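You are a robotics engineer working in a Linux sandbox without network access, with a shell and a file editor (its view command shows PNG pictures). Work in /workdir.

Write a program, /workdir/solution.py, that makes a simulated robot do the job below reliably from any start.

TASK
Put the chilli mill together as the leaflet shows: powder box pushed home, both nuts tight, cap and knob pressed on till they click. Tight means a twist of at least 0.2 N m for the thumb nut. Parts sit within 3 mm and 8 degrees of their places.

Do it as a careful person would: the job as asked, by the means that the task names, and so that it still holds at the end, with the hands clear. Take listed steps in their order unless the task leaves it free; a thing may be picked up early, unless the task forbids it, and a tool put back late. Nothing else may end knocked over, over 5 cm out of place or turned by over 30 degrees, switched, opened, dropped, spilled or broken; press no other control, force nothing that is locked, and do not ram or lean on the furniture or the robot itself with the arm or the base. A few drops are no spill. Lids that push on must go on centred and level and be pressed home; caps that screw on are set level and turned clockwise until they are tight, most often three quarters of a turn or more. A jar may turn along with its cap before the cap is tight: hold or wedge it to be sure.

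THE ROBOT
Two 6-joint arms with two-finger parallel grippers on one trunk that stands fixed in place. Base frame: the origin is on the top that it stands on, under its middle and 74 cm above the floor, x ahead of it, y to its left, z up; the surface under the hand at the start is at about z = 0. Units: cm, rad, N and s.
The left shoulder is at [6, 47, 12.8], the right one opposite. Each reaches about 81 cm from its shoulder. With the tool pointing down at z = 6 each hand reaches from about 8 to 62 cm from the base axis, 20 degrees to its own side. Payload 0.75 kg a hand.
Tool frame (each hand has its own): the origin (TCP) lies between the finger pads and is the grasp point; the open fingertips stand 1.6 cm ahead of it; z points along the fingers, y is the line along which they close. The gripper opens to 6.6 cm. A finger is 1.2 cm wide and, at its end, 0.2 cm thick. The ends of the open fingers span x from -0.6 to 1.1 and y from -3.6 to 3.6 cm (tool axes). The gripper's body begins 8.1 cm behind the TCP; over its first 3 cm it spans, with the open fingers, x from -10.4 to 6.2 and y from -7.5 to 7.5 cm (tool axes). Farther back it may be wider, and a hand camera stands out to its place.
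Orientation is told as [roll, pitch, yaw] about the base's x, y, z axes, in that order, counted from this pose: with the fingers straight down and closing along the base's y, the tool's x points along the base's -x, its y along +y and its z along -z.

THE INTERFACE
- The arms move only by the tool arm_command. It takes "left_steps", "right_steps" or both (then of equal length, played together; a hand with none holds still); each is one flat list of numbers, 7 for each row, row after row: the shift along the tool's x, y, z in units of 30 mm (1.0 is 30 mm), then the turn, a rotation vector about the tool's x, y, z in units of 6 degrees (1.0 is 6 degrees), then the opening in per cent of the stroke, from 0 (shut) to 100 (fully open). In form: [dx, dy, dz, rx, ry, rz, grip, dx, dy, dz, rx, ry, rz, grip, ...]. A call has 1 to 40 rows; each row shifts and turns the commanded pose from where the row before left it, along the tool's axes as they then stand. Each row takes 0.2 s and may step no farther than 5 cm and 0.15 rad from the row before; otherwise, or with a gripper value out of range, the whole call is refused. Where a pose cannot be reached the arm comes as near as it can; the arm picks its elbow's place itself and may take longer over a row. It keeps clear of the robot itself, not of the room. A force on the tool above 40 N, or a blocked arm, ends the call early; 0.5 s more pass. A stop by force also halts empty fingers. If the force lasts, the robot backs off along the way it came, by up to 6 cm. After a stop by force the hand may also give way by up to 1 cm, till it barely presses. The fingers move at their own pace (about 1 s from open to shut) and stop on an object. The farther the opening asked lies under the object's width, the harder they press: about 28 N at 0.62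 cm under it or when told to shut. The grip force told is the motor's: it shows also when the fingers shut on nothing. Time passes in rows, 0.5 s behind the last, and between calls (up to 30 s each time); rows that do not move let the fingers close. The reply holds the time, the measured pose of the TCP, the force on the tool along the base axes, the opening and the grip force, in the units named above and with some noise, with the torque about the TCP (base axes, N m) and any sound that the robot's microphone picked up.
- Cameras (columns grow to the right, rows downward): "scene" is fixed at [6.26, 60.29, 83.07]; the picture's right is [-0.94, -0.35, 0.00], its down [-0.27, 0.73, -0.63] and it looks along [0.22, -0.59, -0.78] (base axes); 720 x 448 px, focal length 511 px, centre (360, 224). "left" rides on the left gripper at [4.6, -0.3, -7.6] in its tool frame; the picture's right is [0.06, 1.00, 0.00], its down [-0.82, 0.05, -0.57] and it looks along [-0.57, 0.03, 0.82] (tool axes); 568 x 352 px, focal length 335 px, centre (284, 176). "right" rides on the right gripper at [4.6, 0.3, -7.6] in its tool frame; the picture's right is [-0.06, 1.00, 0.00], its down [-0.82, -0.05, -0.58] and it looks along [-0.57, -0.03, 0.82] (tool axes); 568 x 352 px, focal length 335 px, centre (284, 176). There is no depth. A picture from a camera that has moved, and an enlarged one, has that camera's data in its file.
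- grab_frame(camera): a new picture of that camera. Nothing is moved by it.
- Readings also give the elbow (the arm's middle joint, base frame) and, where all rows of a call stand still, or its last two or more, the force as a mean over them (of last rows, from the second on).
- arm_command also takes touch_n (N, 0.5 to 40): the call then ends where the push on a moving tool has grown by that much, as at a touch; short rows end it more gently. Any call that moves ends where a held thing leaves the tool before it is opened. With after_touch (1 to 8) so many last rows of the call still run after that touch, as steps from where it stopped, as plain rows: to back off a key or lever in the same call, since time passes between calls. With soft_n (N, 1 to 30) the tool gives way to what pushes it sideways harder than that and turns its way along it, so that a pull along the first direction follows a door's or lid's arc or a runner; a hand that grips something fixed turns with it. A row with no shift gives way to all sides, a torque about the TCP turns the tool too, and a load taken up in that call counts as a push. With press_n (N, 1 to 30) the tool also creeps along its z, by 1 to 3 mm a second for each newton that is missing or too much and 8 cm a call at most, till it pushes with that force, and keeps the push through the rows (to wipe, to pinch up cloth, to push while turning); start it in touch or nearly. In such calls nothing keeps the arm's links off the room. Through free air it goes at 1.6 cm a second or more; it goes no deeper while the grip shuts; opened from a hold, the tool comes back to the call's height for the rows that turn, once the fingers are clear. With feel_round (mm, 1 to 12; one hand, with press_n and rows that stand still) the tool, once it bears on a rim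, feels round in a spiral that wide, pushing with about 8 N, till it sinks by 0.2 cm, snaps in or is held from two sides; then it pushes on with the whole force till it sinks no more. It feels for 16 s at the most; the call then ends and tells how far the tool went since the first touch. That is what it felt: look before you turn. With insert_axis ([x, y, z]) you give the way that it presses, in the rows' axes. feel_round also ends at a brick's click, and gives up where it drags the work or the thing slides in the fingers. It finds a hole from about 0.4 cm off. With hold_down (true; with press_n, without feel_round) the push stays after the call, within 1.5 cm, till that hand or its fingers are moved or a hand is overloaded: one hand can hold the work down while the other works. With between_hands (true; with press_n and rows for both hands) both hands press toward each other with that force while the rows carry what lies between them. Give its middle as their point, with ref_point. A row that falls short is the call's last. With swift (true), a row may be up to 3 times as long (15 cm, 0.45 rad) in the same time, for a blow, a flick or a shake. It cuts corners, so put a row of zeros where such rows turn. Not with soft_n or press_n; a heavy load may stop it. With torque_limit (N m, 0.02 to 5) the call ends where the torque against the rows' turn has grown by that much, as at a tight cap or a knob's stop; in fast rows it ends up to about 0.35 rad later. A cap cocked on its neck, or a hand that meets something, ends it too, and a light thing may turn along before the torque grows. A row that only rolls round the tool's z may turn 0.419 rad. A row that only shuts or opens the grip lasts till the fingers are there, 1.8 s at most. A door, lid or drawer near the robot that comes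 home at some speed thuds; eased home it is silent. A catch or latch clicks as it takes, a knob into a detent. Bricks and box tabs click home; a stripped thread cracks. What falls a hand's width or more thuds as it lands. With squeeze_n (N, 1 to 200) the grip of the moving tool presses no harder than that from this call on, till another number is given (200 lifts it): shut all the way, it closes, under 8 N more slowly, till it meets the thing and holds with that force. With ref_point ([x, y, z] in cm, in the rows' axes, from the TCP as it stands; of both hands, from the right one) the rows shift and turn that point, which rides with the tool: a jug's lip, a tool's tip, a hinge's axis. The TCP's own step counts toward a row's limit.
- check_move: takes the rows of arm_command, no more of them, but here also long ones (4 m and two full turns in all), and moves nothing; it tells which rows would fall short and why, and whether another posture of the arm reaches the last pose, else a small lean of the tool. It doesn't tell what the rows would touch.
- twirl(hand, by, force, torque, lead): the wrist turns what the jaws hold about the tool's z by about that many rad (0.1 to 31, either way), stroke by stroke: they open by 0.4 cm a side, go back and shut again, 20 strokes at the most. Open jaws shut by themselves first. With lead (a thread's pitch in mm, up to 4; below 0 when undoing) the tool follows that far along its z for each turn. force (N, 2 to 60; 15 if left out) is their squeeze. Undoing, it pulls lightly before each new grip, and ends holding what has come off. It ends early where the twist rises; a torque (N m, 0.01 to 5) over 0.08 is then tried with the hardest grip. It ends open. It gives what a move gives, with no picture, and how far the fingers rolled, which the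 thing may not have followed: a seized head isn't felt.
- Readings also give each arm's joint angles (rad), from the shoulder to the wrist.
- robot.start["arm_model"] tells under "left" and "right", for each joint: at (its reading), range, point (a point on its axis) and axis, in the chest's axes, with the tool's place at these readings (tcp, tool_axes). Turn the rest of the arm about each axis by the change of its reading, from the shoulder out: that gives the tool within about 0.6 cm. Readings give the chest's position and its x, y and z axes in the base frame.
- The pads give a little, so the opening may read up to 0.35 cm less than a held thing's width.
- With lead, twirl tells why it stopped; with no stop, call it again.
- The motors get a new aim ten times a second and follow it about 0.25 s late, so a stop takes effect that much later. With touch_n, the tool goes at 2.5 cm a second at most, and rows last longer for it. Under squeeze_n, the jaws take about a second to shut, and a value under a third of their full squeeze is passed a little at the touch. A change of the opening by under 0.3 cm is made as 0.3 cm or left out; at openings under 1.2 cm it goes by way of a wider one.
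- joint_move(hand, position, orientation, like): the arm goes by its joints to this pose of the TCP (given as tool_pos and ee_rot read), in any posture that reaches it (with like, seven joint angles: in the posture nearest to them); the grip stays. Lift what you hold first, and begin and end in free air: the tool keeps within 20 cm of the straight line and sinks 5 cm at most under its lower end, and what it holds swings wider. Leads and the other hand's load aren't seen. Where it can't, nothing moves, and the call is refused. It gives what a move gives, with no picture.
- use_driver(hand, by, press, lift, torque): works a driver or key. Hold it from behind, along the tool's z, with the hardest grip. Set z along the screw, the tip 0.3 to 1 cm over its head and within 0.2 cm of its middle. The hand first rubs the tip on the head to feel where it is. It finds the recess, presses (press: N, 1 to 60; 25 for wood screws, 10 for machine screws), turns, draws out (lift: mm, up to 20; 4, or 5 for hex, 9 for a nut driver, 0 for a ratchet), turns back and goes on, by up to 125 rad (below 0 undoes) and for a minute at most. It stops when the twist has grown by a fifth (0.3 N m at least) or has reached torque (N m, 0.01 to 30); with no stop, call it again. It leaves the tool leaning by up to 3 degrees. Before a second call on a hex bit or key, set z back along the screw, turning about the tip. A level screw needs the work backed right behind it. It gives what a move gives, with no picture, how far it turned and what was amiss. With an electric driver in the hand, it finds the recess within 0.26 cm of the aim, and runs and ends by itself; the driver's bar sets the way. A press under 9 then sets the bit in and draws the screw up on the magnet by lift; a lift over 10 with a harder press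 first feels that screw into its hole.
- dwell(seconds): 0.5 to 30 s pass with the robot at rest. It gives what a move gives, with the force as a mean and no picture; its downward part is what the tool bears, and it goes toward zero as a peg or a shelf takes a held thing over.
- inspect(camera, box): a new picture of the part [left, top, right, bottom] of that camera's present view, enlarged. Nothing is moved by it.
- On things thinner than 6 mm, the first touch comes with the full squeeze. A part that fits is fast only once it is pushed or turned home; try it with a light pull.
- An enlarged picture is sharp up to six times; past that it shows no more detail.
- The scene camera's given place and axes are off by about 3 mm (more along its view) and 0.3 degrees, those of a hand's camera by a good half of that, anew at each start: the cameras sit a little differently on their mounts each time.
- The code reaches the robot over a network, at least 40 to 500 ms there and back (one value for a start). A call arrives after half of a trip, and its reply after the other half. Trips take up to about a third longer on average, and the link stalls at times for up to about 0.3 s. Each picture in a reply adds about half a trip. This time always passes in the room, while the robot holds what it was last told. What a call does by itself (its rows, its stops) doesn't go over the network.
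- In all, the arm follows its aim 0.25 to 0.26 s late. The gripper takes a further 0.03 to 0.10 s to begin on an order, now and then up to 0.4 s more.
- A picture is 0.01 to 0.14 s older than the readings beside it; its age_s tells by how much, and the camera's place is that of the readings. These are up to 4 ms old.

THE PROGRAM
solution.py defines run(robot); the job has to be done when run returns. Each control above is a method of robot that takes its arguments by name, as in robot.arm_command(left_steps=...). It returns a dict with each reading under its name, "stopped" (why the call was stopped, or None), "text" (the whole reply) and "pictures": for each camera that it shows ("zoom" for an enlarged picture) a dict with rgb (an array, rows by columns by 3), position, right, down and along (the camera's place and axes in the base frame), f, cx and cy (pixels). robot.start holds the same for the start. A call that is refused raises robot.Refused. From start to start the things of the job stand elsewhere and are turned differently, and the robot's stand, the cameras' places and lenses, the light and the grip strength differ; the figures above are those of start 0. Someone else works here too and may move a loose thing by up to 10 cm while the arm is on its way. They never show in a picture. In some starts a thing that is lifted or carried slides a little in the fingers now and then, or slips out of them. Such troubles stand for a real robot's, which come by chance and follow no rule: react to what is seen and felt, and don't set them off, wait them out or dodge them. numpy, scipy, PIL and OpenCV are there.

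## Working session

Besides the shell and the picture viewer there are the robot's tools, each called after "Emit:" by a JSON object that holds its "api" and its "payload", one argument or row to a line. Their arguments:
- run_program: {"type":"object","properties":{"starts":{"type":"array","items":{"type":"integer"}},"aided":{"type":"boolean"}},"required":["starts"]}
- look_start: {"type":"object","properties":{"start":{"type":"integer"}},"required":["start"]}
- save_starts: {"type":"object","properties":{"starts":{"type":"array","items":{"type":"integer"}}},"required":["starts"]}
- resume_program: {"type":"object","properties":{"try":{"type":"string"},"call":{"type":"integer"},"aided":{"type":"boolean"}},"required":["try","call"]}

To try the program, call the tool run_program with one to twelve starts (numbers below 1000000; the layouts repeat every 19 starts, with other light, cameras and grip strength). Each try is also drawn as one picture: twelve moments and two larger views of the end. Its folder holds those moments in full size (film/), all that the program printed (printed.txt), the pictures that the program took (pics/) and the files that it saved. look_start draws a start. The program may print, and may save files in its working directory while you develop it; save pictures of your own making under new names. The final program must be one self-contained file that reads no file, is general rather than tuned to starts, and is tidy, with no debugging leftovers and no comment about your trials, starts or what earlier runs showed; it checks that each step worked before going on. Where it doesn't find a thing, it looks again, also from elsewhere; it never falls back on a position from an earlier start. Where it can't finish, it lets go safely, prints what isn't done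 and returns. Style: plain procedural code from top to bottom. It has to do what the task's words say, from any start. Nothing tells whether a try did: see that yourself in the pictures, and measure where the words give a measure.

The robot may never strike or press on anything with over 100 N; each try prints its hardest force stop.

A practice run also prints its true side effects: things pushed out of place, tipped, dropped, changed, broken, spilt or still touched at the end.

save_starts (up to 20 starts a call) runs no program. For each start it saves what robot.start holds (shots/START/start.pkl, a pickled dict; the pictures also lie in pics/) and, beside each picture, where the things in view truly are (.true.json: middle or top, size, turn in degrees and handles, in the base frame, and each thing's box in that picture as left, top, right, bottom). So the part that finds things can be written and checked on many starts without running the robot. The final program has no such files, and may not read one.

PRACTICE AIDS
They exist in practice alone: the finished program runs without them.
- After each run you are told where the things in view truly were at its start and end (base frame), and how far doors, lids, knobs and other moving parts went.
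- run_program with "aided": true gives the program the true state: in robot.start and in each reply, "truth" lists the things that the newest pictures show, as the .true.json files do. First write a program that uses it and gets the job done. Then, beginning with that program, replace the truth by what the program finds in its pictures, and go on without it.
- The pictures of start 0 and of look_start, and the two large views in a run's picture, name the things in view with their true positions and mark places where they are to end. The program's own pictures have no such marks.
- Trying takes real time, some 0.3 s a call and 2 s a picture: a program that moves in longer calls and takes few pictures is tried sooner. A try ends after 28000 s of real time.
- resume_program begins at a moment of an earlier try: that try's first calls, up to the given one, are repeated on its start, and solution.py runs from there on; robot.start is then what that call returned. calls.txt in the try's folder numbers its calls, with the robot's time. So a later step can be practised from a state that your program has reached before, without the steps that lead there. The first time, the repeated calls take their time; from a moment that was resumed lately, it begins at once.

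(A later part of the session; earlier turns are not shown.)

```bash
cd /workdir; ls; cat build.sh; wc -l src/*.py; cat src/00_head.py src/10_geometry.py src/20_shapes.py
```

```text
__pycache__
build.sh
dev
pics
runs
shots
solution.py
src
src_049
src_052
src_053
src_057
src_063
src_066
src_068
start0
#!/bin/bash
# usage: build.sh [dev files...]   (no arguments: the clean program)
cd /workdir
cat src/*.py > solution.py
if [ $# -gt 0 ]; then cat dev/hooks.py >> solution.py; for f in "$@"; do cat dev/$f >> solution.py; done; fi
python3 -m py_compile solution.py && wc -l solution.py
    10 src/00_head.py
    86 src/10_geometry.py
   131 src/20_shapes.py
   363 src/30_vision.py
   314 src/40_arms.py
   104 src/50_calib.py
   387 src/60_finding.py
   118 src/65_mill.py
   256 src/70_taking.py
   137 src/75_fitting.py
   303 src/80_steps.py
    63 src/90_run.py
  2272 total
"""Put the chilli mill together as its leaflet shows.

Things are found by fitting their shapes to the hand cameras' pictures. The mill is drawn to where both hands reach it;
then one hand fits each part while the other hand's camera watches, and each step is checked before the next."""

import cv2
import numpy as np
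from scipy.interpolate import CubicSpline
from scipy.spatial.transform import Rotation

# ---------------------------------------------------------------- geometry

UP = np.array([0.0, 0.0, 1.0])


def turn(vector):
    return Rotation.from_rotvec(vector).as_matrix()


def turn_of(matrix):
    return Rotation.from_matrix(matrix).as_rotvec()


def frame(origin=(0, 0, 0), axes=None, yaw=0.0):
    pose = np.eye(4)
    pose[:3, :3] = turn(yaw * UP) if axes is None else axes
    pose[:3, 3] = origin
    return pose


def inverse(pose):
    return frame(-pose[:3, :3].T @ pose[:3, 3], pose[:3, :3].T)


def carry(pose, points):
    return np.asarray(points, float) @ pose[:3, :3].T + pose[:3, 3]


def shifted(pose, shift):
    return frame(shift) @ pose


def twisted(pose, twist):
    """The pose shifted by twist[:3] and turned about its own origin by twist[3:]."""
    return frame(pose[:3, 3] + twist[:3], turn(twist[3:]) @ pose[:3, :3])


def twist_between(first, second):
    return np.r_[second[:3, 3] - first[:3, 3], turn_of(second[:3, :3] @ first[:3, :3].T)]


def yaw_of(pose):
    return np.arctan2(pose[1, 0] - pose[0, 1], pose[0, 0] + pose[1, 1])


def tilt_of(pose):
    return np.arccos(np.clip(abs(pose[2, 2]), 0, 1))


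def upright(pose):
    return pose[2, 2] > 0.7


def wrap(angle, period=2 * np.pi):
    return (angle + period / 2) % period - period / 2


def heading(angle):
    return np.array([np.cos(angle), np.sin(angle), 0.0])


def unit(vector):
    return vector / (np.linalg.norm(vector, axis=-1, keepdims=True) + 1e-12)


def cross_matrix(v):
    return np.array([[0, -v[2], v[1]], [v[2], 0, -v[0]], [-v[1], v[0], 0]])


def square_up(axes):
    u, _, v = np.linalg.svd(axes)
    return u @ v


def lever(arm):
    """Maps a twist about one point to the same motion told about a point `arm` farther on."""
    matrix = np.eye(6)
    matrix[:3, 3:] = -cross_matrix(arm)
    return matrix


def spread(shift, angle):
    """Covariance of a twist from its standard deviations, one or three for each half."""
    return np.diag(np.r_[np.broadcast_to(shift, 3), np.broadcast_to(angle, 3)] ** 2.0)


# ---------------------------------------------------------------- the parts, in cm, each in its own frame

# Tints: the least step in lightness, redness and yellowness that a material makes against plain ground.
STEEL = (0, 0, 0)
RED = (0, 0.5, 0)
BRASS = (0, 0, 0.4)
WOOD = (0, 0.2, 0)
BLACK = (-0.4, 0, 0)
CREAM = (0, 0.15, 0)


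def block(low, high, tint, weight=1.0, foot=True):
    corners = np.array([low, high], float)
    return {"corners": corners, "place": np.eye(4), "middle": corners.mean(0), "tint": tint, "weight": weight, "foot": foot}


def lathe(profile, rims, tint, at=(0, 0), weight=1.0, smooth=False):
    """A turned solid: (radius, height) points up its outside and down its inside; `rims` are the sharp ones."""
    profile = np.array(profile, float)
    solid = {"profile": profile, "rims": list(rims), "place": frame((*at, 0)), "middle": profile[:, 1].mean() * UP,
             "tint": tint, "weight": weight}
    if smooth:
        outside = profile[:profile[:, 1].argmax() + 1]
        length = np.r_[0, np.cumsum(np.linalg.norm(np.diff(outside, axis=0), axis=1))]
        solid["curve"] = CubicSpline(length, outside)(np.linspace(0, length[-1], 400))
    return solid


def circle(radius, height, at=(0, 0), weight=1.0):
    return lathe([(radius, height)], [0], STEEL, at, weight)


def placed(shape, pose):
    return [dict(solid, place=pose @ solid["place"]) for solid in shape]


POST_X, POST_TOP, PLATE_TOP, FACE_Y, PIN_X = 5.6, 13.85, 8.6, -5.5, 7.0
TRAY_FLOOR, TRAY_RIM = 0.4, 1.4

SHAPES = {
    "mill": [block((-7.5, -6.5, 0.4), (7.5, 6.5, 1.6), RED, 0.15),
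             block((-6.6, -5.5, 1.6), (6.6, 5.5, 7.8), WOOD, 0.4),
             block((-6.9, -5.8, 7.8), (6.9, 5.8, PLATE_TOP), RED),
             circle(2.15, PLATE_TOP + 0.01)]
            + [lathe([(0.65, PLATE_TOP), (0.65, POST_TOP), (0.28, POST_TOP), (0.28, 15.7), (0, 15.7)], [0, 1], STEEL, (x, 0))
               for x in (-POST_X, POST_X)],
    "tray": [block((-14, -15.5, 0.0), (14, 15.5, 1.2), CREAM)],
    "box": [block((-3.6, -3.6, 0), (3.6, 5.8, 0.4), WOOD, 0.0),
            block((-3.6, -3.6, 0), (-3.2, 5.8, 3.5), WOOD),
            block((3.2, -3.6, 0), (3.6, 5.8, 3.5), WOOD),
            block((-3.6, 5.4, 0), (3.6, 5.8, 3.5), WOOD),
            block((-3.6, -3.6, 0), (3.6, -3.15, 3.5), WOOD, 0.3),
            block((-4.2, -4.2, 0), (4.2, -3.55, 3.97), (-0.3, 0.2, 0)),
            *placed([lathe([(0.48, 0), (0.48, 0.8), (0.89, 0.9), (0.89, 1.75), (0.7, 1.95), (0, 1.95)], [3, 4], BRASS)],
                    frame((0, -4.2, 2.05), turn([np.pi / 2, 0, 0])))],
    "spindle": [lathe([(0.4, 0), (0.4, 1.6)], [], STEEL, weight=0.0),
                lathe([(0, 1.6), (1.42, 1.6), (1.3, 2.3), (0.62, 3.7), (0, 3.7)], [1], BLACK),
                lathe([(0.45, 3.7), (0.45, 10.4), (0, 10.4)], [0, 1], STEEL),
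                block((-0.31, -0.31, 10.4), (0.31, 0.31, 12.0), STEEL),
                lathe([(0.29, 12.0), (0.29, 13.3), (0.2, 13.4), (0, 13.4)], [1], STEEL)],
    "ring": [lathe([(2.1, 0), (2.1, 2.1), (1.57, 2.1), (1.6, 0)], [0, 1, 2, 3], BLACK)],
    "hopper": [lathe([(2.5, 0), (2.5, 1.2), (2.95, 1.8), (3.46, 2.4), (3.81, 3.2), (4.05, 4.0), (4.25, 4.8), (4.05, 4.8),
                      (3.6, 3.2), (3.2, 2.4), (2.2, 1.3), (2.2, 0)], [0, 6, 7], BRASS)],
    "bar": [block((-6.7, -1.2, 0), (6.7, 1.2, 0.7), RED), circle(0.49, 0.71)]
           + [circle(0.35, 0.71, (x, 0)) for x in (-POST_X, POST_X)],
    "nut": [lathe([(0.7, 0), (0.7, 0.4), (1.3, 0.4), (1.3, 1.35), (1.25, 1.4), (0.32, 1.4), (0.32, 0)], [2, 3, 5], BRASS)],
    "spacer": [lathe([(0.95, 0), (0.95, 1.95), (0.5, 1.95)], [0, 1], STEEL),
               lathe([(0.5, 1.95), (0.5, 0), (0, 0)], [0], BLACK)],
    "crank": [block((-1.1, -1, 0), (1.1, 1, 1.55), BLACK),
              block((1.1, -1, 0.1), (8.0, 1, 0.68), BLACK),
              block((-0.34, -0.34, 1.55), (0.34, 0.34, 1.56), BLACK, 0.6),
              lathe([(0.35, 0.68), (0.35, 2.62), (0.27, 2.7), (0, 2.7)], [1], STEEL, (PIN_X, 0))],
    "cap": [lathe([(0.9, 0), (0.9, 0.7), (0.9, 1.3), (0.8, 1.7), (0.5, 1.9), (0, 2.0)], [0], STEEL, smooth=True),
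            lathe([(0.31, 0.1), (0.42, 0), (0.9, 0)], [], STEEL, weight=0.0),
            lathe([(0, 0.1), (0.31, 0.1)], [1], BLACK, weight=2.0)],
    "knob": [lathe([(0.93, 0), (0.85, 0.5), (0.91, 1), (1.07, 1.5), (1.25, 2), (1.34, 2.5), (1.23, 3), (0.85, 3.37),
                    (0, 3.5)], [0], WOOD, smooth=True)],
}
SHAPES["stand"] = [block((-2.5, -2.5, -0.4), (2.5, 2.5, 1.6), WOOD)] + SHAPES["spindle"]
SHAPES["fallen spindle"] = [dict(solid, weight=weight) for solid, weight in zip(SHAPES["spindle"], (1, 3, 1, 1, 1))]
SHAPES["burr"] = SHAPES["spindle"][1:2]

# How a part may lie after a fall: its roll about its own x, and for each such roll the places to pinch it and its widths
# there, along that x and across it, where the fingers can take it so.
TUMBLES = {
    "spindle": {1.67: ([frame((0, 0, z)) for z in (7.5, 5.2, 9.7)], 0.9, None)},
    "ring": {np.pi / 2: ([frame((0, 0, 1.05))], 4.2, 2.1)},
    "hopper": {1.22: ([frame((4.0 * side, 0, 4.1), turn([0, 0.27 * side, 0])) for side in (-1, 1)], 0.25, None),
               np.pi: ([frame((0, 0, 0.3))], 5.0, None)},
    "bar": {np.pi / 2: ([frame((0, 0.2, 0.35))], None, 0.7)},
    "nut": {np.pi / 2: ([frame((0, 0, 0.9))], 2.6, 1.4), np.pi: ([frame((0, 0, 0.6))], 2.6, None)},
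    "spacer": {np.pi / 2: ([frame((0, 0, 1.0))], 1.9, 1.95)},
    "crank": {np.pi / 2: ([frame((PIN_X, 0, 1.8))], 0.7, None), -np.pi / 2: ([frame((PIN_X, 0, 1.8))], 0.7, None),
              np.pi: ([frame((0, 0, 0.6))], None, 2.0)},
    "cap": {np.pi / 2: ([frame((0, 0, 0.9))], 1.8, 2.0)},
    "knob": {1.41: ([frame((0, 0, 2.4))], 2.65, 3.5)},
}

# Paints: bounds on lightness, redness and yellowness, counted from the tray's, and the share of a part that has them.
RED_PAINT = ((-9, 0.45, -0.2), (9, 9, 0.3), 0.4)
BRASS_PAINT = ((-9, 0.05, 0.45), (9, 0.8, 9), 0.5)
WOOD_PAINT = ((-9, 0.12, 0.08), (9, 0.45, 0.45), 0.6)
GREY_PAINT = ((-0.75, -0.14, -0.25), (9, 0.1, 0.1), 0.5)
PAINTS = {
    "mill": RED_PAINT, "bar": RED_PAINT, "hopper": BRASS_PAINT, "nut": BRASS_PAINT,
    "box": WOOD_PAINT, "stand": WOOD_PAINT, "knob": WOOD_PAINT,
    "tray": ((-0.6, -0.1, -0.1), (0.6, 0.1, 0.1), 0.5),
    "fallen spindle": ((-9, -0.14, -0.2), (9, 0.14, 0.12), 0.4),
    "burr": ((-9, -0.14, -0.2), (-0.3, 0.14, 0.12), 0.5),
    "ring": ((-1.4, -0.14, -0.2), (-0.3, 0.08, 0.03), 0.6),
    "spacer": ((-0.45, -0.1, -0.08), (0.6, 0.08, 0.08), 0.5),
    "crank": ((-9, -0.14, -0.2), (-0.65, 0.12, 0.1), 0.6),
    "cap": ((-0.2, -0.18, -0.3), (9, 0.03, -0.055), 0.07),
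}

# Where each part belongs, in the mill's frame: its front is -y and the crank points to the back.
SEATS = {
    "box": frame((0, FACE_Y + 3.6, 1.6)),
    "spindle": frame((0, 0, 6.2)),
    "ring": frame((0, 0, 7.8)),
    "hopper": frame((0, 0, PLATE_TOP)),
    "bar": frame((0, 0, POST_TOP)),
    "first nut": frame((-POST_X, 0, POST_TOP + 0.7)),
    "second nut": frame((POST_X, 0, POST_TOP + 0.7)),
    "spacer": frame((0, 0, POST_TOP + 0.7)),
    "crank": frame((0, 0, 16.6), yaw=np.pi / 2),
    "cap": frame((0, 0, 18.15)),
    "knob": frame((0, PIN_X, 17.3)),
}
```

```bash
cd /workdir; cat src/30_vision.py
```

```text
# ---------------------------------------------------------------- fitting shapes to pictures

def sharpness(rgb):
    """How steep the picture's boldest edges are, as a share of what a sharp camera shows."""
    grey = rgb.astype(np.float32).mean(2)
    fine, coarse = (np.hypot(cv2.Sobel(soft, -1, 1, 0), cv2.Sobel(soft, -1, 0, 1))
                    for soft in (cv2.GaussianBlur(grey, (0, 0), sigma) for sigma in (0.6, 2.0)))
    bold = coarse >= np.percentile(coarse, 99)
    return np.clip(np.median(cv2.dilate(fine, np.ones((3, 3)))[bold] / (coarse[bold] + 1e-6)) / 2.55, 0.7, 1.0)


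def make_view(picture, camera):
    """A picture prepared for fitting; `camera` is its true pose as far as it is known."""
    rgb = cv2.GaussianBlur(picture["rgb"].astype(np.float32), (0, 0), 0.8)
    log = np.log(rgb + 14.0)
    red, green, blue = log[..., 0], log[..., 1], log[..., 2]
    tones = np.dstack([(red + green + blue) / 3, 1.3 * (red - green), green - blue])
    grain = np.median(np.abs(tones[2:] - tones[:-2]).reshape(-1, 3), axis=0)
    return {"rgb": picture["rgb"], "tones": tones, "camera": camera, "f": picture["f"],
            "centre": np.array([picture["cx"], picture["cy"]]),
            "scale": (0.012 + 2.0 * grain).astype(np.float32), "sharpness": sharpness(picture["rgb"]),
            "covered": np.zeros(rgb.shape[:2], np.uint8), "maps": {}}


def project(view, points):
    seen = carry(inverse(view["camera"]), points)
    return view["centre"] + view["f"] * seen[..., :2] / np.maximum(seen[..., 2:], 0.5)


def rays(view, pixels):
    flat = (np.asarray(pixels, float) - view["centre"]) / view["f"]
    return unit(np.concatenate([flat, np.ones(flat.shape[:-1] + (1,))], -1) @ view["camera"][:3, :3].T)


def on_level(view, pixels, height):
    eye, ray = view["camera"][:3, 3], rays(view, pixels)
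    return eye + ray * (height - eye[2]) / np.minimum(ray[..., 2:], -0.02)


def sample(image, pixels):
    at = (pixels - 0.5).astype(np.float32)
    return cv2.remap(image, at[..., 0], at[..., 1], cv2.INTER_LINEAR, borderMode=cv2.BORDER_REPLICATE)


def in_sight(view, pixels, margin=3):
    height, width = view["covered"].shape
    inside = np.all((pixels > margin) & (pixels < [width - margin, height - margin]), axis=-1)
    at = np.clip(pixels, 0, [width - 1, height - 1]).astype(int)
    return inside & (view["covered"][at[..., 1], at[..., 0]] == 0)


def first_hit(solids, origin, directions):
    """For each ray from `origin`: how far it gets, and the index of the solid that stops it."""
    far = np.full(len(directions), np.inf)
    which = np.full(len(directions), -1)
    with np.errstate(all="ignore"):
        for index, solid in enumerate(solids):
            eye, ways = carry(inverse(solid["place"]), origin), directions @ solid["place"][:3, :3]
            if "corners" in solid:
                a, b = (solid["corners"][0] - eye) / ways, (solid["corners"][1] - eye) / ways
                enter, leave = np.minimum(a, b).max(1), np.maximum(a, b).min(1)
                reach = np.where((leave > enter) & (enter > 0), enter, np.inf)
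            elif len(solid["profile"]) > 1:
                (r0, z0), (r1, z1) = solid["profile"][:-1].T[:, :, None], solid["profile"][1:].T[:, :, None]
                t = (z0 - eye[2]) / ways[:, 2]
                radius = np.hypot(eye[0] + t * ways[:, 0], eye[1] + t * ways[:, 1])
                flat = (z0 == z1) & (t > 0) & (radius > np.minimum(r0, r1)) & (radius < np.maximum(r0, r1))
                reach = np.where(flat, t, np.inf).min(0)
                slope = (r1 - r0) / (z1 - z0)
                here, growth = r0 + slope * (eye[2] - z0), slope * ways[:, 2]
                a = ways[:, 0] ** 2 + ways[:, 1] ** 2 - growth ** 2
                b = ways[:, :2] @ eye[:2] - here * growth
                root = np.sqrt(b * b - a * (eye[:2] @ eye[:2] - here ** 2))
                for t in ((-b - root) / a, (-b + root) / a):
                    z = eye[2] + t * ways[:, 2]
                    wall = (t > 0) & (z > np.minimum(z0, z1)) & (z < np.maximum(z0, z1))
                    reach = np.minimum(reach, np.where(wall, t, np.inf).min(0))
            else:
                continue
            which = np.where(reach < far, index, which)
            far = np.minimum(far, reach)
    return far, which


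def edges_of(solid, eye, step):
    """Points on a solid's sharp edges and on its outline as seen from `eye`, with their tangents."""
    points, tangents = [np.zeros((0, 3))], [np.zeros((0, 3))]
    eye = carry(inverse(solid["place"]), eye)

    def line(a, b):
        count = max(1, int(round(np.linalg.norm(b - a) / step)))
        points.append(a + (np.arange(count)[:, None] + 0.5) / count * (b - a))
        tangents.append(np.tile(unit(b - a), (count, 1)))

    if "corners" in solid:
        corners = solid["corners"]
        for axis in range(3):
            for u, v in ((0, 0), (0, 1), (1, 0), (1, 1)):
                pick = np.roll([0, u, v], axis)
                a = corners[pick, [0, 1, 2]]
                b = a.copy()
                b[axis] = corners[1, axis]
                if solid["foot"] or axis == 2 or pick[2] == 1:
                    line(a, b)
    else:
        for radius, z in solid["profile"][solid["rims"]]:
            angles = np.linspace(0, 2 * np.pi, max(12, int(2 * np.pi * radius / step)), endpoint=False)
            out = np.stack([np.cos(angles), np.sin(angles), 0 * angles], 1)
            points.append(radius * out + z * UP)
            tangents.append(np.cross(UP, out))
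        distance, bearing = np.hypot(eye[0], eye[1]) + 1e-9, np.arctan2(eye[1], eye[0])
        curve = solid.get("curve", solid["profile"])
        low, high = curve[:-1], curve[1:]
        rise = np.maximum(high[:, 1] - low[:, 1], 1e-9)
        cosine = (low[:, 0] + (high[:, 0] - low[:, 0]) / rise * (eye[2] - low[:, 1])) / distance
        shown = (rise > 1e-6) & (np.abs(cosine) < 1)
        for side in (-1, 1):
            angles = bearing + side * np.arccos(cosine[shown])
            out = np.stack([np.cos(angles), np.sin(angles), 0 * angles], 1)
            ends = [end[shown, :1] * out + end[shown, 1:] * UP for end in (low, high)]
            if "curve" in solid:
                way = np.cumsum(np.linalg.norm(np.diff(ends[0], axis=0, prepend=ends[0][:1]), axis=1))
                spaced = np.unique(way // step, return_index=True)[1]
                points.append(ends[0][spaced])
                tangents.append(unit(np.cross(np.cross(np.cross(UP, out), ends[1] - ends[0]), ends[0] - eye))[spaced])
            else:
                for a, b in zip(*ends):
                    line(a, b)
    return carry(solid["place"], np.vstack(points)), np.vstack(tangents) @ solid["place"][:3, :3].T


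def surface(shape, pose):
    return carry(pose, np.vstack([edges_of(solid, eye, 0.6)[0] for solid in shape for eye in ((90, 0, 0), (0, 90, 0))]))


def visible_edges(view, shape, pose, others=(), gap=6.0, framed=True):
    """The shape's edge points that the view should show, some `gap` pixels apart."""
    eye = view["camera"][:3, 3]
    near = carry(inverse(pose), eye)
    points, tangents, weights = [], [], []
    for solid in shape:
        if solid["weight"] > 0:
            p, t = edges_of(solid, near, gap * np.linalg.norm(near - carry(solid["place"], solid["middle"])) / view["f"])
            points.append(p)
            tangents.append(t)
            weights.append(np.full(len(p), solid["weight"]))
    points, tangents, weights = carry(pose, np.vstack(points)), np.vstack(tangents) @ pose[:3, :3].T, np.concatenate(weights)
    pixels = project(view, points)
    along = project(view, points + 0.01 * tangents) - pixels
    distance = np.linalg.norm(points - eye, axis=1)
    weights = weights * np.clip(np.linalg.norm(along, axis=1) * distance / (0.01 * view["f"]), 0, 1)
    keep = (in_sight(view, pixels) | (not framed)) & ((points - eye) @ view["camera"][:3, 2] > 2.0)
    points, pixels, distance, weights = points[keep], pixels[keep], distance[keep], weights[keep]
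    normals = unit(along[keep])[:, ::-1] * [1, -1]
    sides = [rays(view, pixels + side * normals) for side in (-1.2, 1.2)]
    far, which = zip(*[first_hit(shape, near, way @ pose[:3, :3]) for way in sides])
    keep = np.maximum(*far) > distance - 0.15 - 5 * distance / view["f"]
    for other, place in others:
        for way in sides:
            keep &= first_hit(other, carry(inverse(place), eye), way @ place[:3, :3])[0] > distance - 0.3
    tints = np.array([solid["tint"] for solid in shape] + [STEEL], float)
    contrast = tints[which[1]] - tints[which[0]]
    weights = weights * np.where((which[0] == which[1]) & np.isclose(far[0], far[1], atol=0.5), 0.6, 1.0)
    return {"points": points[keep], "pixels": pixels[keep], "normals": normals[keep],
            "weights": weights[keep], "contrast": contrast[keep]}


def pixel_motion(view, points, origin):
    """How each point's pixel moves with a twist about `origin`."""
    axes = view["camera"][:3, :3]
    seen = (points - view["camera"][:3, 3]) @ axes
    flat, scale = seen[:, :2] / seen[:, 2:], view["f"] / seen[:, 2]
    by_shift = (axes.T[None, :2] - flat[:, :, None] * axes[:, 2]) * scale[:, None, None]
    return np.concatenate([by_shift, np.cross((points - origin)[:, None], by_shift)], 2)


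def edge_maps(view, blur):
    """Edge strength for eight directions, and each tone's slope, both widened by `blur` pixels."""
    if blur not in view["maps"]:
        shrink = max(1, blur // 2)
        tones = view["tones"] / view["scale"]
        tones = cv2.resize(tones, None, fx=1 / min(shrink, 2), fy=1 / min(shrink, 2), interpolation=cv2.INTER_AREA)
        gx, gy = cv2.Sobel(tones, -1, 1, 0, scale=0.25), cv2.Sobel(tones, -1, 0, 1, scale=0.25)
        xx, xy, yy = (gx * gx).sum(2), (gx * gy).sum(2), (gy * gy).sum(2)
        free = cv2.resize(view["covered"], xx.shape[::-1], interpolation=cv2.INTER_NEAREST) == 0
        size = (view["covered"].shape[1] // shrink, view["covered"].shape[0] // shrink)
        strength = []
        for angle in np.arange(8) * np.pi / 8:
            c, s = float(np.cos(angle)), float(np.sin(angle))
            power = np.maximum((c * c - 3 * s * s) * xx + 8 * c * s * xy + (s * s - 3 * c * c) * yy, 0)
            layer = cv2.resize(free * power / (power + 6), size, interpolation=cv2.INTER_AREA)
            layer = cv2.GaussianBlur(layer, (0, 0), 0.6 * blur / shrink)
            strength.append((layer - cv2.GaussianBlur(layer, (0, 0), 2.5 * blur / shrink + 2)) * (0.8 + 0.4 * blur))
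        soft = cv2.GaussianBlur(cv2.resize(view["tones"], size, interpolation=cv2.INTER_AREA), (0, 0), 0.7 * blur / shrink)
        soft[..., 0] += 3 * np.maximum(view["white"][1] - 0.1 - soft[..., 1], 0)     # the green mat counts as light ground
        slopes = [cv2.Sobel(soft, -1, dx, 1 - dx, scale=0.3 * blur / shrink) for dx in (1, 0)]
        view["maps"][blur] = (np.array(strength), slopes, shrink)
    return view["maps"][blur]


def match(view, edges, pixels, blur):
    """How well the edges fit the picture if they lie at `pixels` (one row per trial)."""
    strength, slopes, shrink = edge_maps(view, blur)
    column = np.clip((pixels[..., 0] / shrink).astype(int), 0, strength.shape[2] - 1)
    row = np.clip((pixels[..., 1] / shrink).astype(int), 0, strength.shape[1] - 1)
    normals = edges["normals"]
    direction = np.round(np.arctan2(normals[:, 1], normals[:, 0]) * 8 / np.pi).astype(int) % 8
    score = np.minimum(strength[direction, row, column], 1.0)
    for tone in range(3):
        told = np.flatnonzero(edges["contrast"][:, tone])
        at = row[:, told], column[:, told], tone
        step = slopes[0][at] * normals[told, 0] + slopes[1][at] * normals[told, 1]
        score[:, told] += np.clip(step / edges["contrast"][told, tone], -0.5, 1.0)
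    return np.where(in_sight(view, pixels), score, 0.15) @ edges["weights"] / (edges["weights"].sum() + 1e-9)


def search(views, shape, pose, doubt, others):
    """The best pose within the doubt, by drawing ever narrower clouds of trials."""
    random = np.random.default_rng(0)
    guess, cloud, precision = pose, doubt, np.linalg.inv(doubt)
    for stage in range(9):
        if stage % 3 == 0:
            shown = [(view, visible_edges(view, shape, pose, others(view), gap=9.0)) for view in views]
            shown = [(view, {key: value[::len(value) // 220 + 1] for key, value in edges.items()}, pose)
                     for view, edges in shown if len(edges["points"]) >= 8]
        twists = random.normal(size=(2500 if stage == 0 else 700, 6)) @ np.linalg.cholesky(cloud).T * 1.2
        away = twists + twist_between(guess, pose)
        score, widest = -0.006 * np.einsum("ni,ij,nj->n", away, precision, away), 0.0
        for view, edges, then in shown:
            points = carry(pose @ inverse(then), edges["points"])
            motion = pixel_motion(view, points, pose[:3, 3])
            sway = np.sqrt(np.einsum("nij,jk,nik->", motion, cloud, motion) / len(motion))
            moved = pose[:3, 3] + twists[:, None, :3] + (points - pose[:3, 3]) @ turn(twists[:, 3:]).transpose(0, 2, 1)
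            score += match(view, edges, project(view, moved), 8 if sway > 22 else 4 if sway > 7 else 2) / len(shown)
            widest = max(widest, sway)
        if widest < 1.2:
            break
        best = twists[np.argsort(-score)[:20]]
        share = np.linspace(2, 0.2, 20)[:, None] / 22
        mean = (share * best).sum(0)
        cloud = 0.9 * (best - mean).T @ (share * (best - mean)) + 0.08 * cloud
        pose = twisted(pose, mean)
    return pose


def snap(view, edges, reach):
    """For each edge point: how far along its normal the picture's edge lies, and how clear it is."""
    offsets = np.arange(-reach - 1.5, reach + 1.6, 0.5)
    normals = edges["normals"]
    lines = edges["pixels"][:, None] + offsets[:, None] * normals[:, None]
    across = normals[:, None, ::-1] * [1, -1]
    profile = sum(sample(view["tones"], lines + side * across) for side in (-2.0, 0.0, 2.0)) / 3
    step = (profile[:, 4:] - profile[:, :-4]) / view["scale"]
    size = np.linalg.norm(step, axis=2)
    offsets = offsets[2:-2]
    agrees = np.einsum("nkt,nt->nk", step, unit(edges["contrast"])) / (size + 1e-6)
    clear = size ** 2 / (size ** 2 + 5.0) * np.where(agrees < -0.3, 0.3, 1.0)
    peak = (size[:, 1:-1] >= size[:, 2:]) & (size[:, 1:-1] > size[:, :-2])
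    merit = peak * (clear * (1 + 0.1 * np.log1p(size)) * np.exp(-0.8 * (offsets / reach) ** 2))[:, 1:-1]
    each, best = np.arange(len(size)), merit.argmax(1) + 1
    a, b, c = size[each, best - 1], size[each, best], size[each, best + 1]
    return offsets[best] + 0.25 * (a - c) / np.minimum(a - 2 * b + c, -1e-6), clear[each, best] * (merit.max(1) > 0)


def fit(views, shape, guess, doubt, others=lambda view: ()):
    """Fit a shape's pose to the edges in the views; tells the pose, its doubt and the share of edges found."""
    pose = search(views, shape, guess, doubt, others)
    precision = np.linalg.inv(doubt)
    for reach in (5, 4, 3, 2, 2):
        rows, misses, clear, weights = [], [], [], []
        for view in views:
            edges = visible_edges(view, shape, pose, others(view))
            if len(edges["points"]):
                miss, seen = snap(view, edges, reach)
                rows.append(np.einsum("ni,nij->nj", edges["normals"], pixel_motion(view, edges["points"], pose[:3, 3])))
                misses.append(miss)
                clear.append(seen / view["sharpness"])
                weights.append(edges["weights"])
        if sum(len(miss) for miss in misses) < 8:
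            return {"pose": guess, "doubt": doubt, "share": 0.0, "count": 0}
        rows, misses, clear, weights = (np.concatenate(each) for each in (rows, misses, clear, weights))
        twist = np.zeros(6)
        for _ in range(4):
            trust = weights * clear / (1 + ((misses - rows @ twist) / (0.3 * reach)) ** 2) ** 2
            normal = rows.T @ (trust[:, None] * rows) + precision
            twist = np.linalg.solve(normal, rows.T @ (trust * misses) - precision @ twist_between(guess, pose))
        pose = twisted(pose, twist)
    found = weights * clear * (np.abs(misses - rows @ twist) < 1.0)
    return {"pose": pose, "doubt": np.linalg.inv(normal), "share": found.sum() / weights.sum(), "count": found.sum()}


def painted(view, paint):
    """The pixels whose tones, counted from the tray's, lie within the paint's bounds."""
    tones = view["tones"] - view["white"]
    return np.all((tones > paint[0]) & (tones < paint[1]), axis=2) & (view["covered"] == 0)


def scan(view, shape, paint, stance, yaws, allowed, count):
    """The likeliest poses of a shape, turned from its stance by one of the yaws, wherever it is allowed."""
    outline = carry(stance, np.vstack([edges_of(solid, 30 * np.ones(3), 0.5)[0] for solid in shape]))
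    middle, size = (outline.min(0) + outline.max(0)) / 2, np.ptp(outline[:, :2], axis=0).min()
    across = size * view["f"] / (view["camera"][2, 3] - middle[2])
    blur = 8 if across > 75 else 4 if across > 26 else 2
    height, width = view["covered"].shape
    pixels = np.mgrid[4:width:blur, 4:height:blur].reshape(2, -1).T
    share = cv2.blur(painted(view, paint).astype(np.float32), (int(across) + 1,) * 2)[pixels[:, 1], pixels[:, 0]]
    spots = on_level(view, pixels, middle[2])
    keep = allowed(spots) & (share > 0.3 * paint[2])
    spots, cells = spots[keep], (pixels[keep] // 120) @ [1, 10]
    trials = []
    for cell in np.unique(cells):
        here = spots[cells == cell]
        centre = np.median(here, axis=0)
        for yaw in yaws:
            pose = frame(centre, yaw=yaw) @ frame(-middle) @ stance
            edges = visible_edges(view, shape, pose, gap=blur + 2.0, framed=False)
            edges = {key: value[::len(edges["points"]) // 90 + 1] for key, value in edges.items()}
            score = match(view, edges, project(view, edges["points"] + (here - centre)[:, None]), blur)
            trials += [(score[at], here[at], yaw, shifted(pose, here[at] - centre)) for at in np.argsort(-score)[:30]]
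    best = []
    for trial in sorted(trials, key=lambda trial: -trial[0]):
        if len(best) < count and all(np.linalg.norm(trial[1] - kept[1]) > size / 2 or abs(wrap(trial[2] - kept[2])) > 0.6
                                     for kept in best):
            best.append(trial)
    return [trial[3] for trial in best]


def paint_share(view, shape, paint, pose):
    """How much of the shape's face in the view has its paint, as a share of what it should."""
    outline = visible_edges(view, shape, pose, framed=False)["pixels"]
    if not len(outline):
        return 0.0
    pixels = np.stack(np.meshgrid(*np.linspace(outline.min(0), outline.max(0), 32).T), -1).reshape(-1, 2)
    pixels = pixels[in_sight(view, pixels)]
    inside = first_hit(shape, carry(inverse(pose), view["camera"][:3, 3]), rays(view, pixels) @ pose[:3, :3])[1] >= 0
    column, row = pixels[inside].astype(int).T
    return min(1.0, (painted(view, paint)[row, column].sum() + 1) / (paint[2] * inside.sum() + 1))


def specks(view, allowed, count):
    """The places where something small and grey shows best: those whose edges, away from any colour, run all ways."""
    scale = view["f"] / np.linalg.norm(on_level(view, np.array(view["covered"].shape[::-1]) / 2, 1.2) - view["camera"][:3, 3])
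    tones = cv2.GaussianBlur(view["tones"] - view["white"].astype(np.float32), (0, 0), 0.12 * scale)
    coloured = (tones[..., 1] > 0.13) | (tones[..., 2] > 0.2) | (view["covered"] > 0)
    grey = cv2.dilate(coloured.astype(np.uint8), np.ones((5, 5))) == 0
    slopes = np.array([cv2.Sobel(tones[..., 0], -1, dx, 1 - dx, scale=scale / 8) * grey for dx in (1, 0)])
    gx, gy = slopes / np.sqrt((slopes ** 2).sum(0) + 0.15 ** 2)
    xx, xy, yy = (cv2.GaussianBlur(product, (0, 0), 0.6 * scale) for product in (gx * gx, gx * gy, gy * gy))
    pixels = np.argwhere(view["covered"] == 0)[:, ::-1]
    spots = on_level(view, pixels, 1.2)
    merit = ((xx + yy) / 2 - np.hypot((xx - yy) / 2, xy))[view["covered"] == 0] * allowed(spots) * in_sight(view, pixels, 8)
    places = []
    while len(places) < count and merit.max() > 0.03:
        places.append(spots[merit.argmax()])
        merit *= np.linalg.norm(spots - places[-1], axis=1) > 2.2
    return places


def likeness(view, shape, pose, others=()):
    edges = visible_edges(view, shape, pose, others, gap=3.0, framed=False)
    return match(view, edges, edges["pixels"][None], 2)[0] if len(edges["points"]) else 0.0
```

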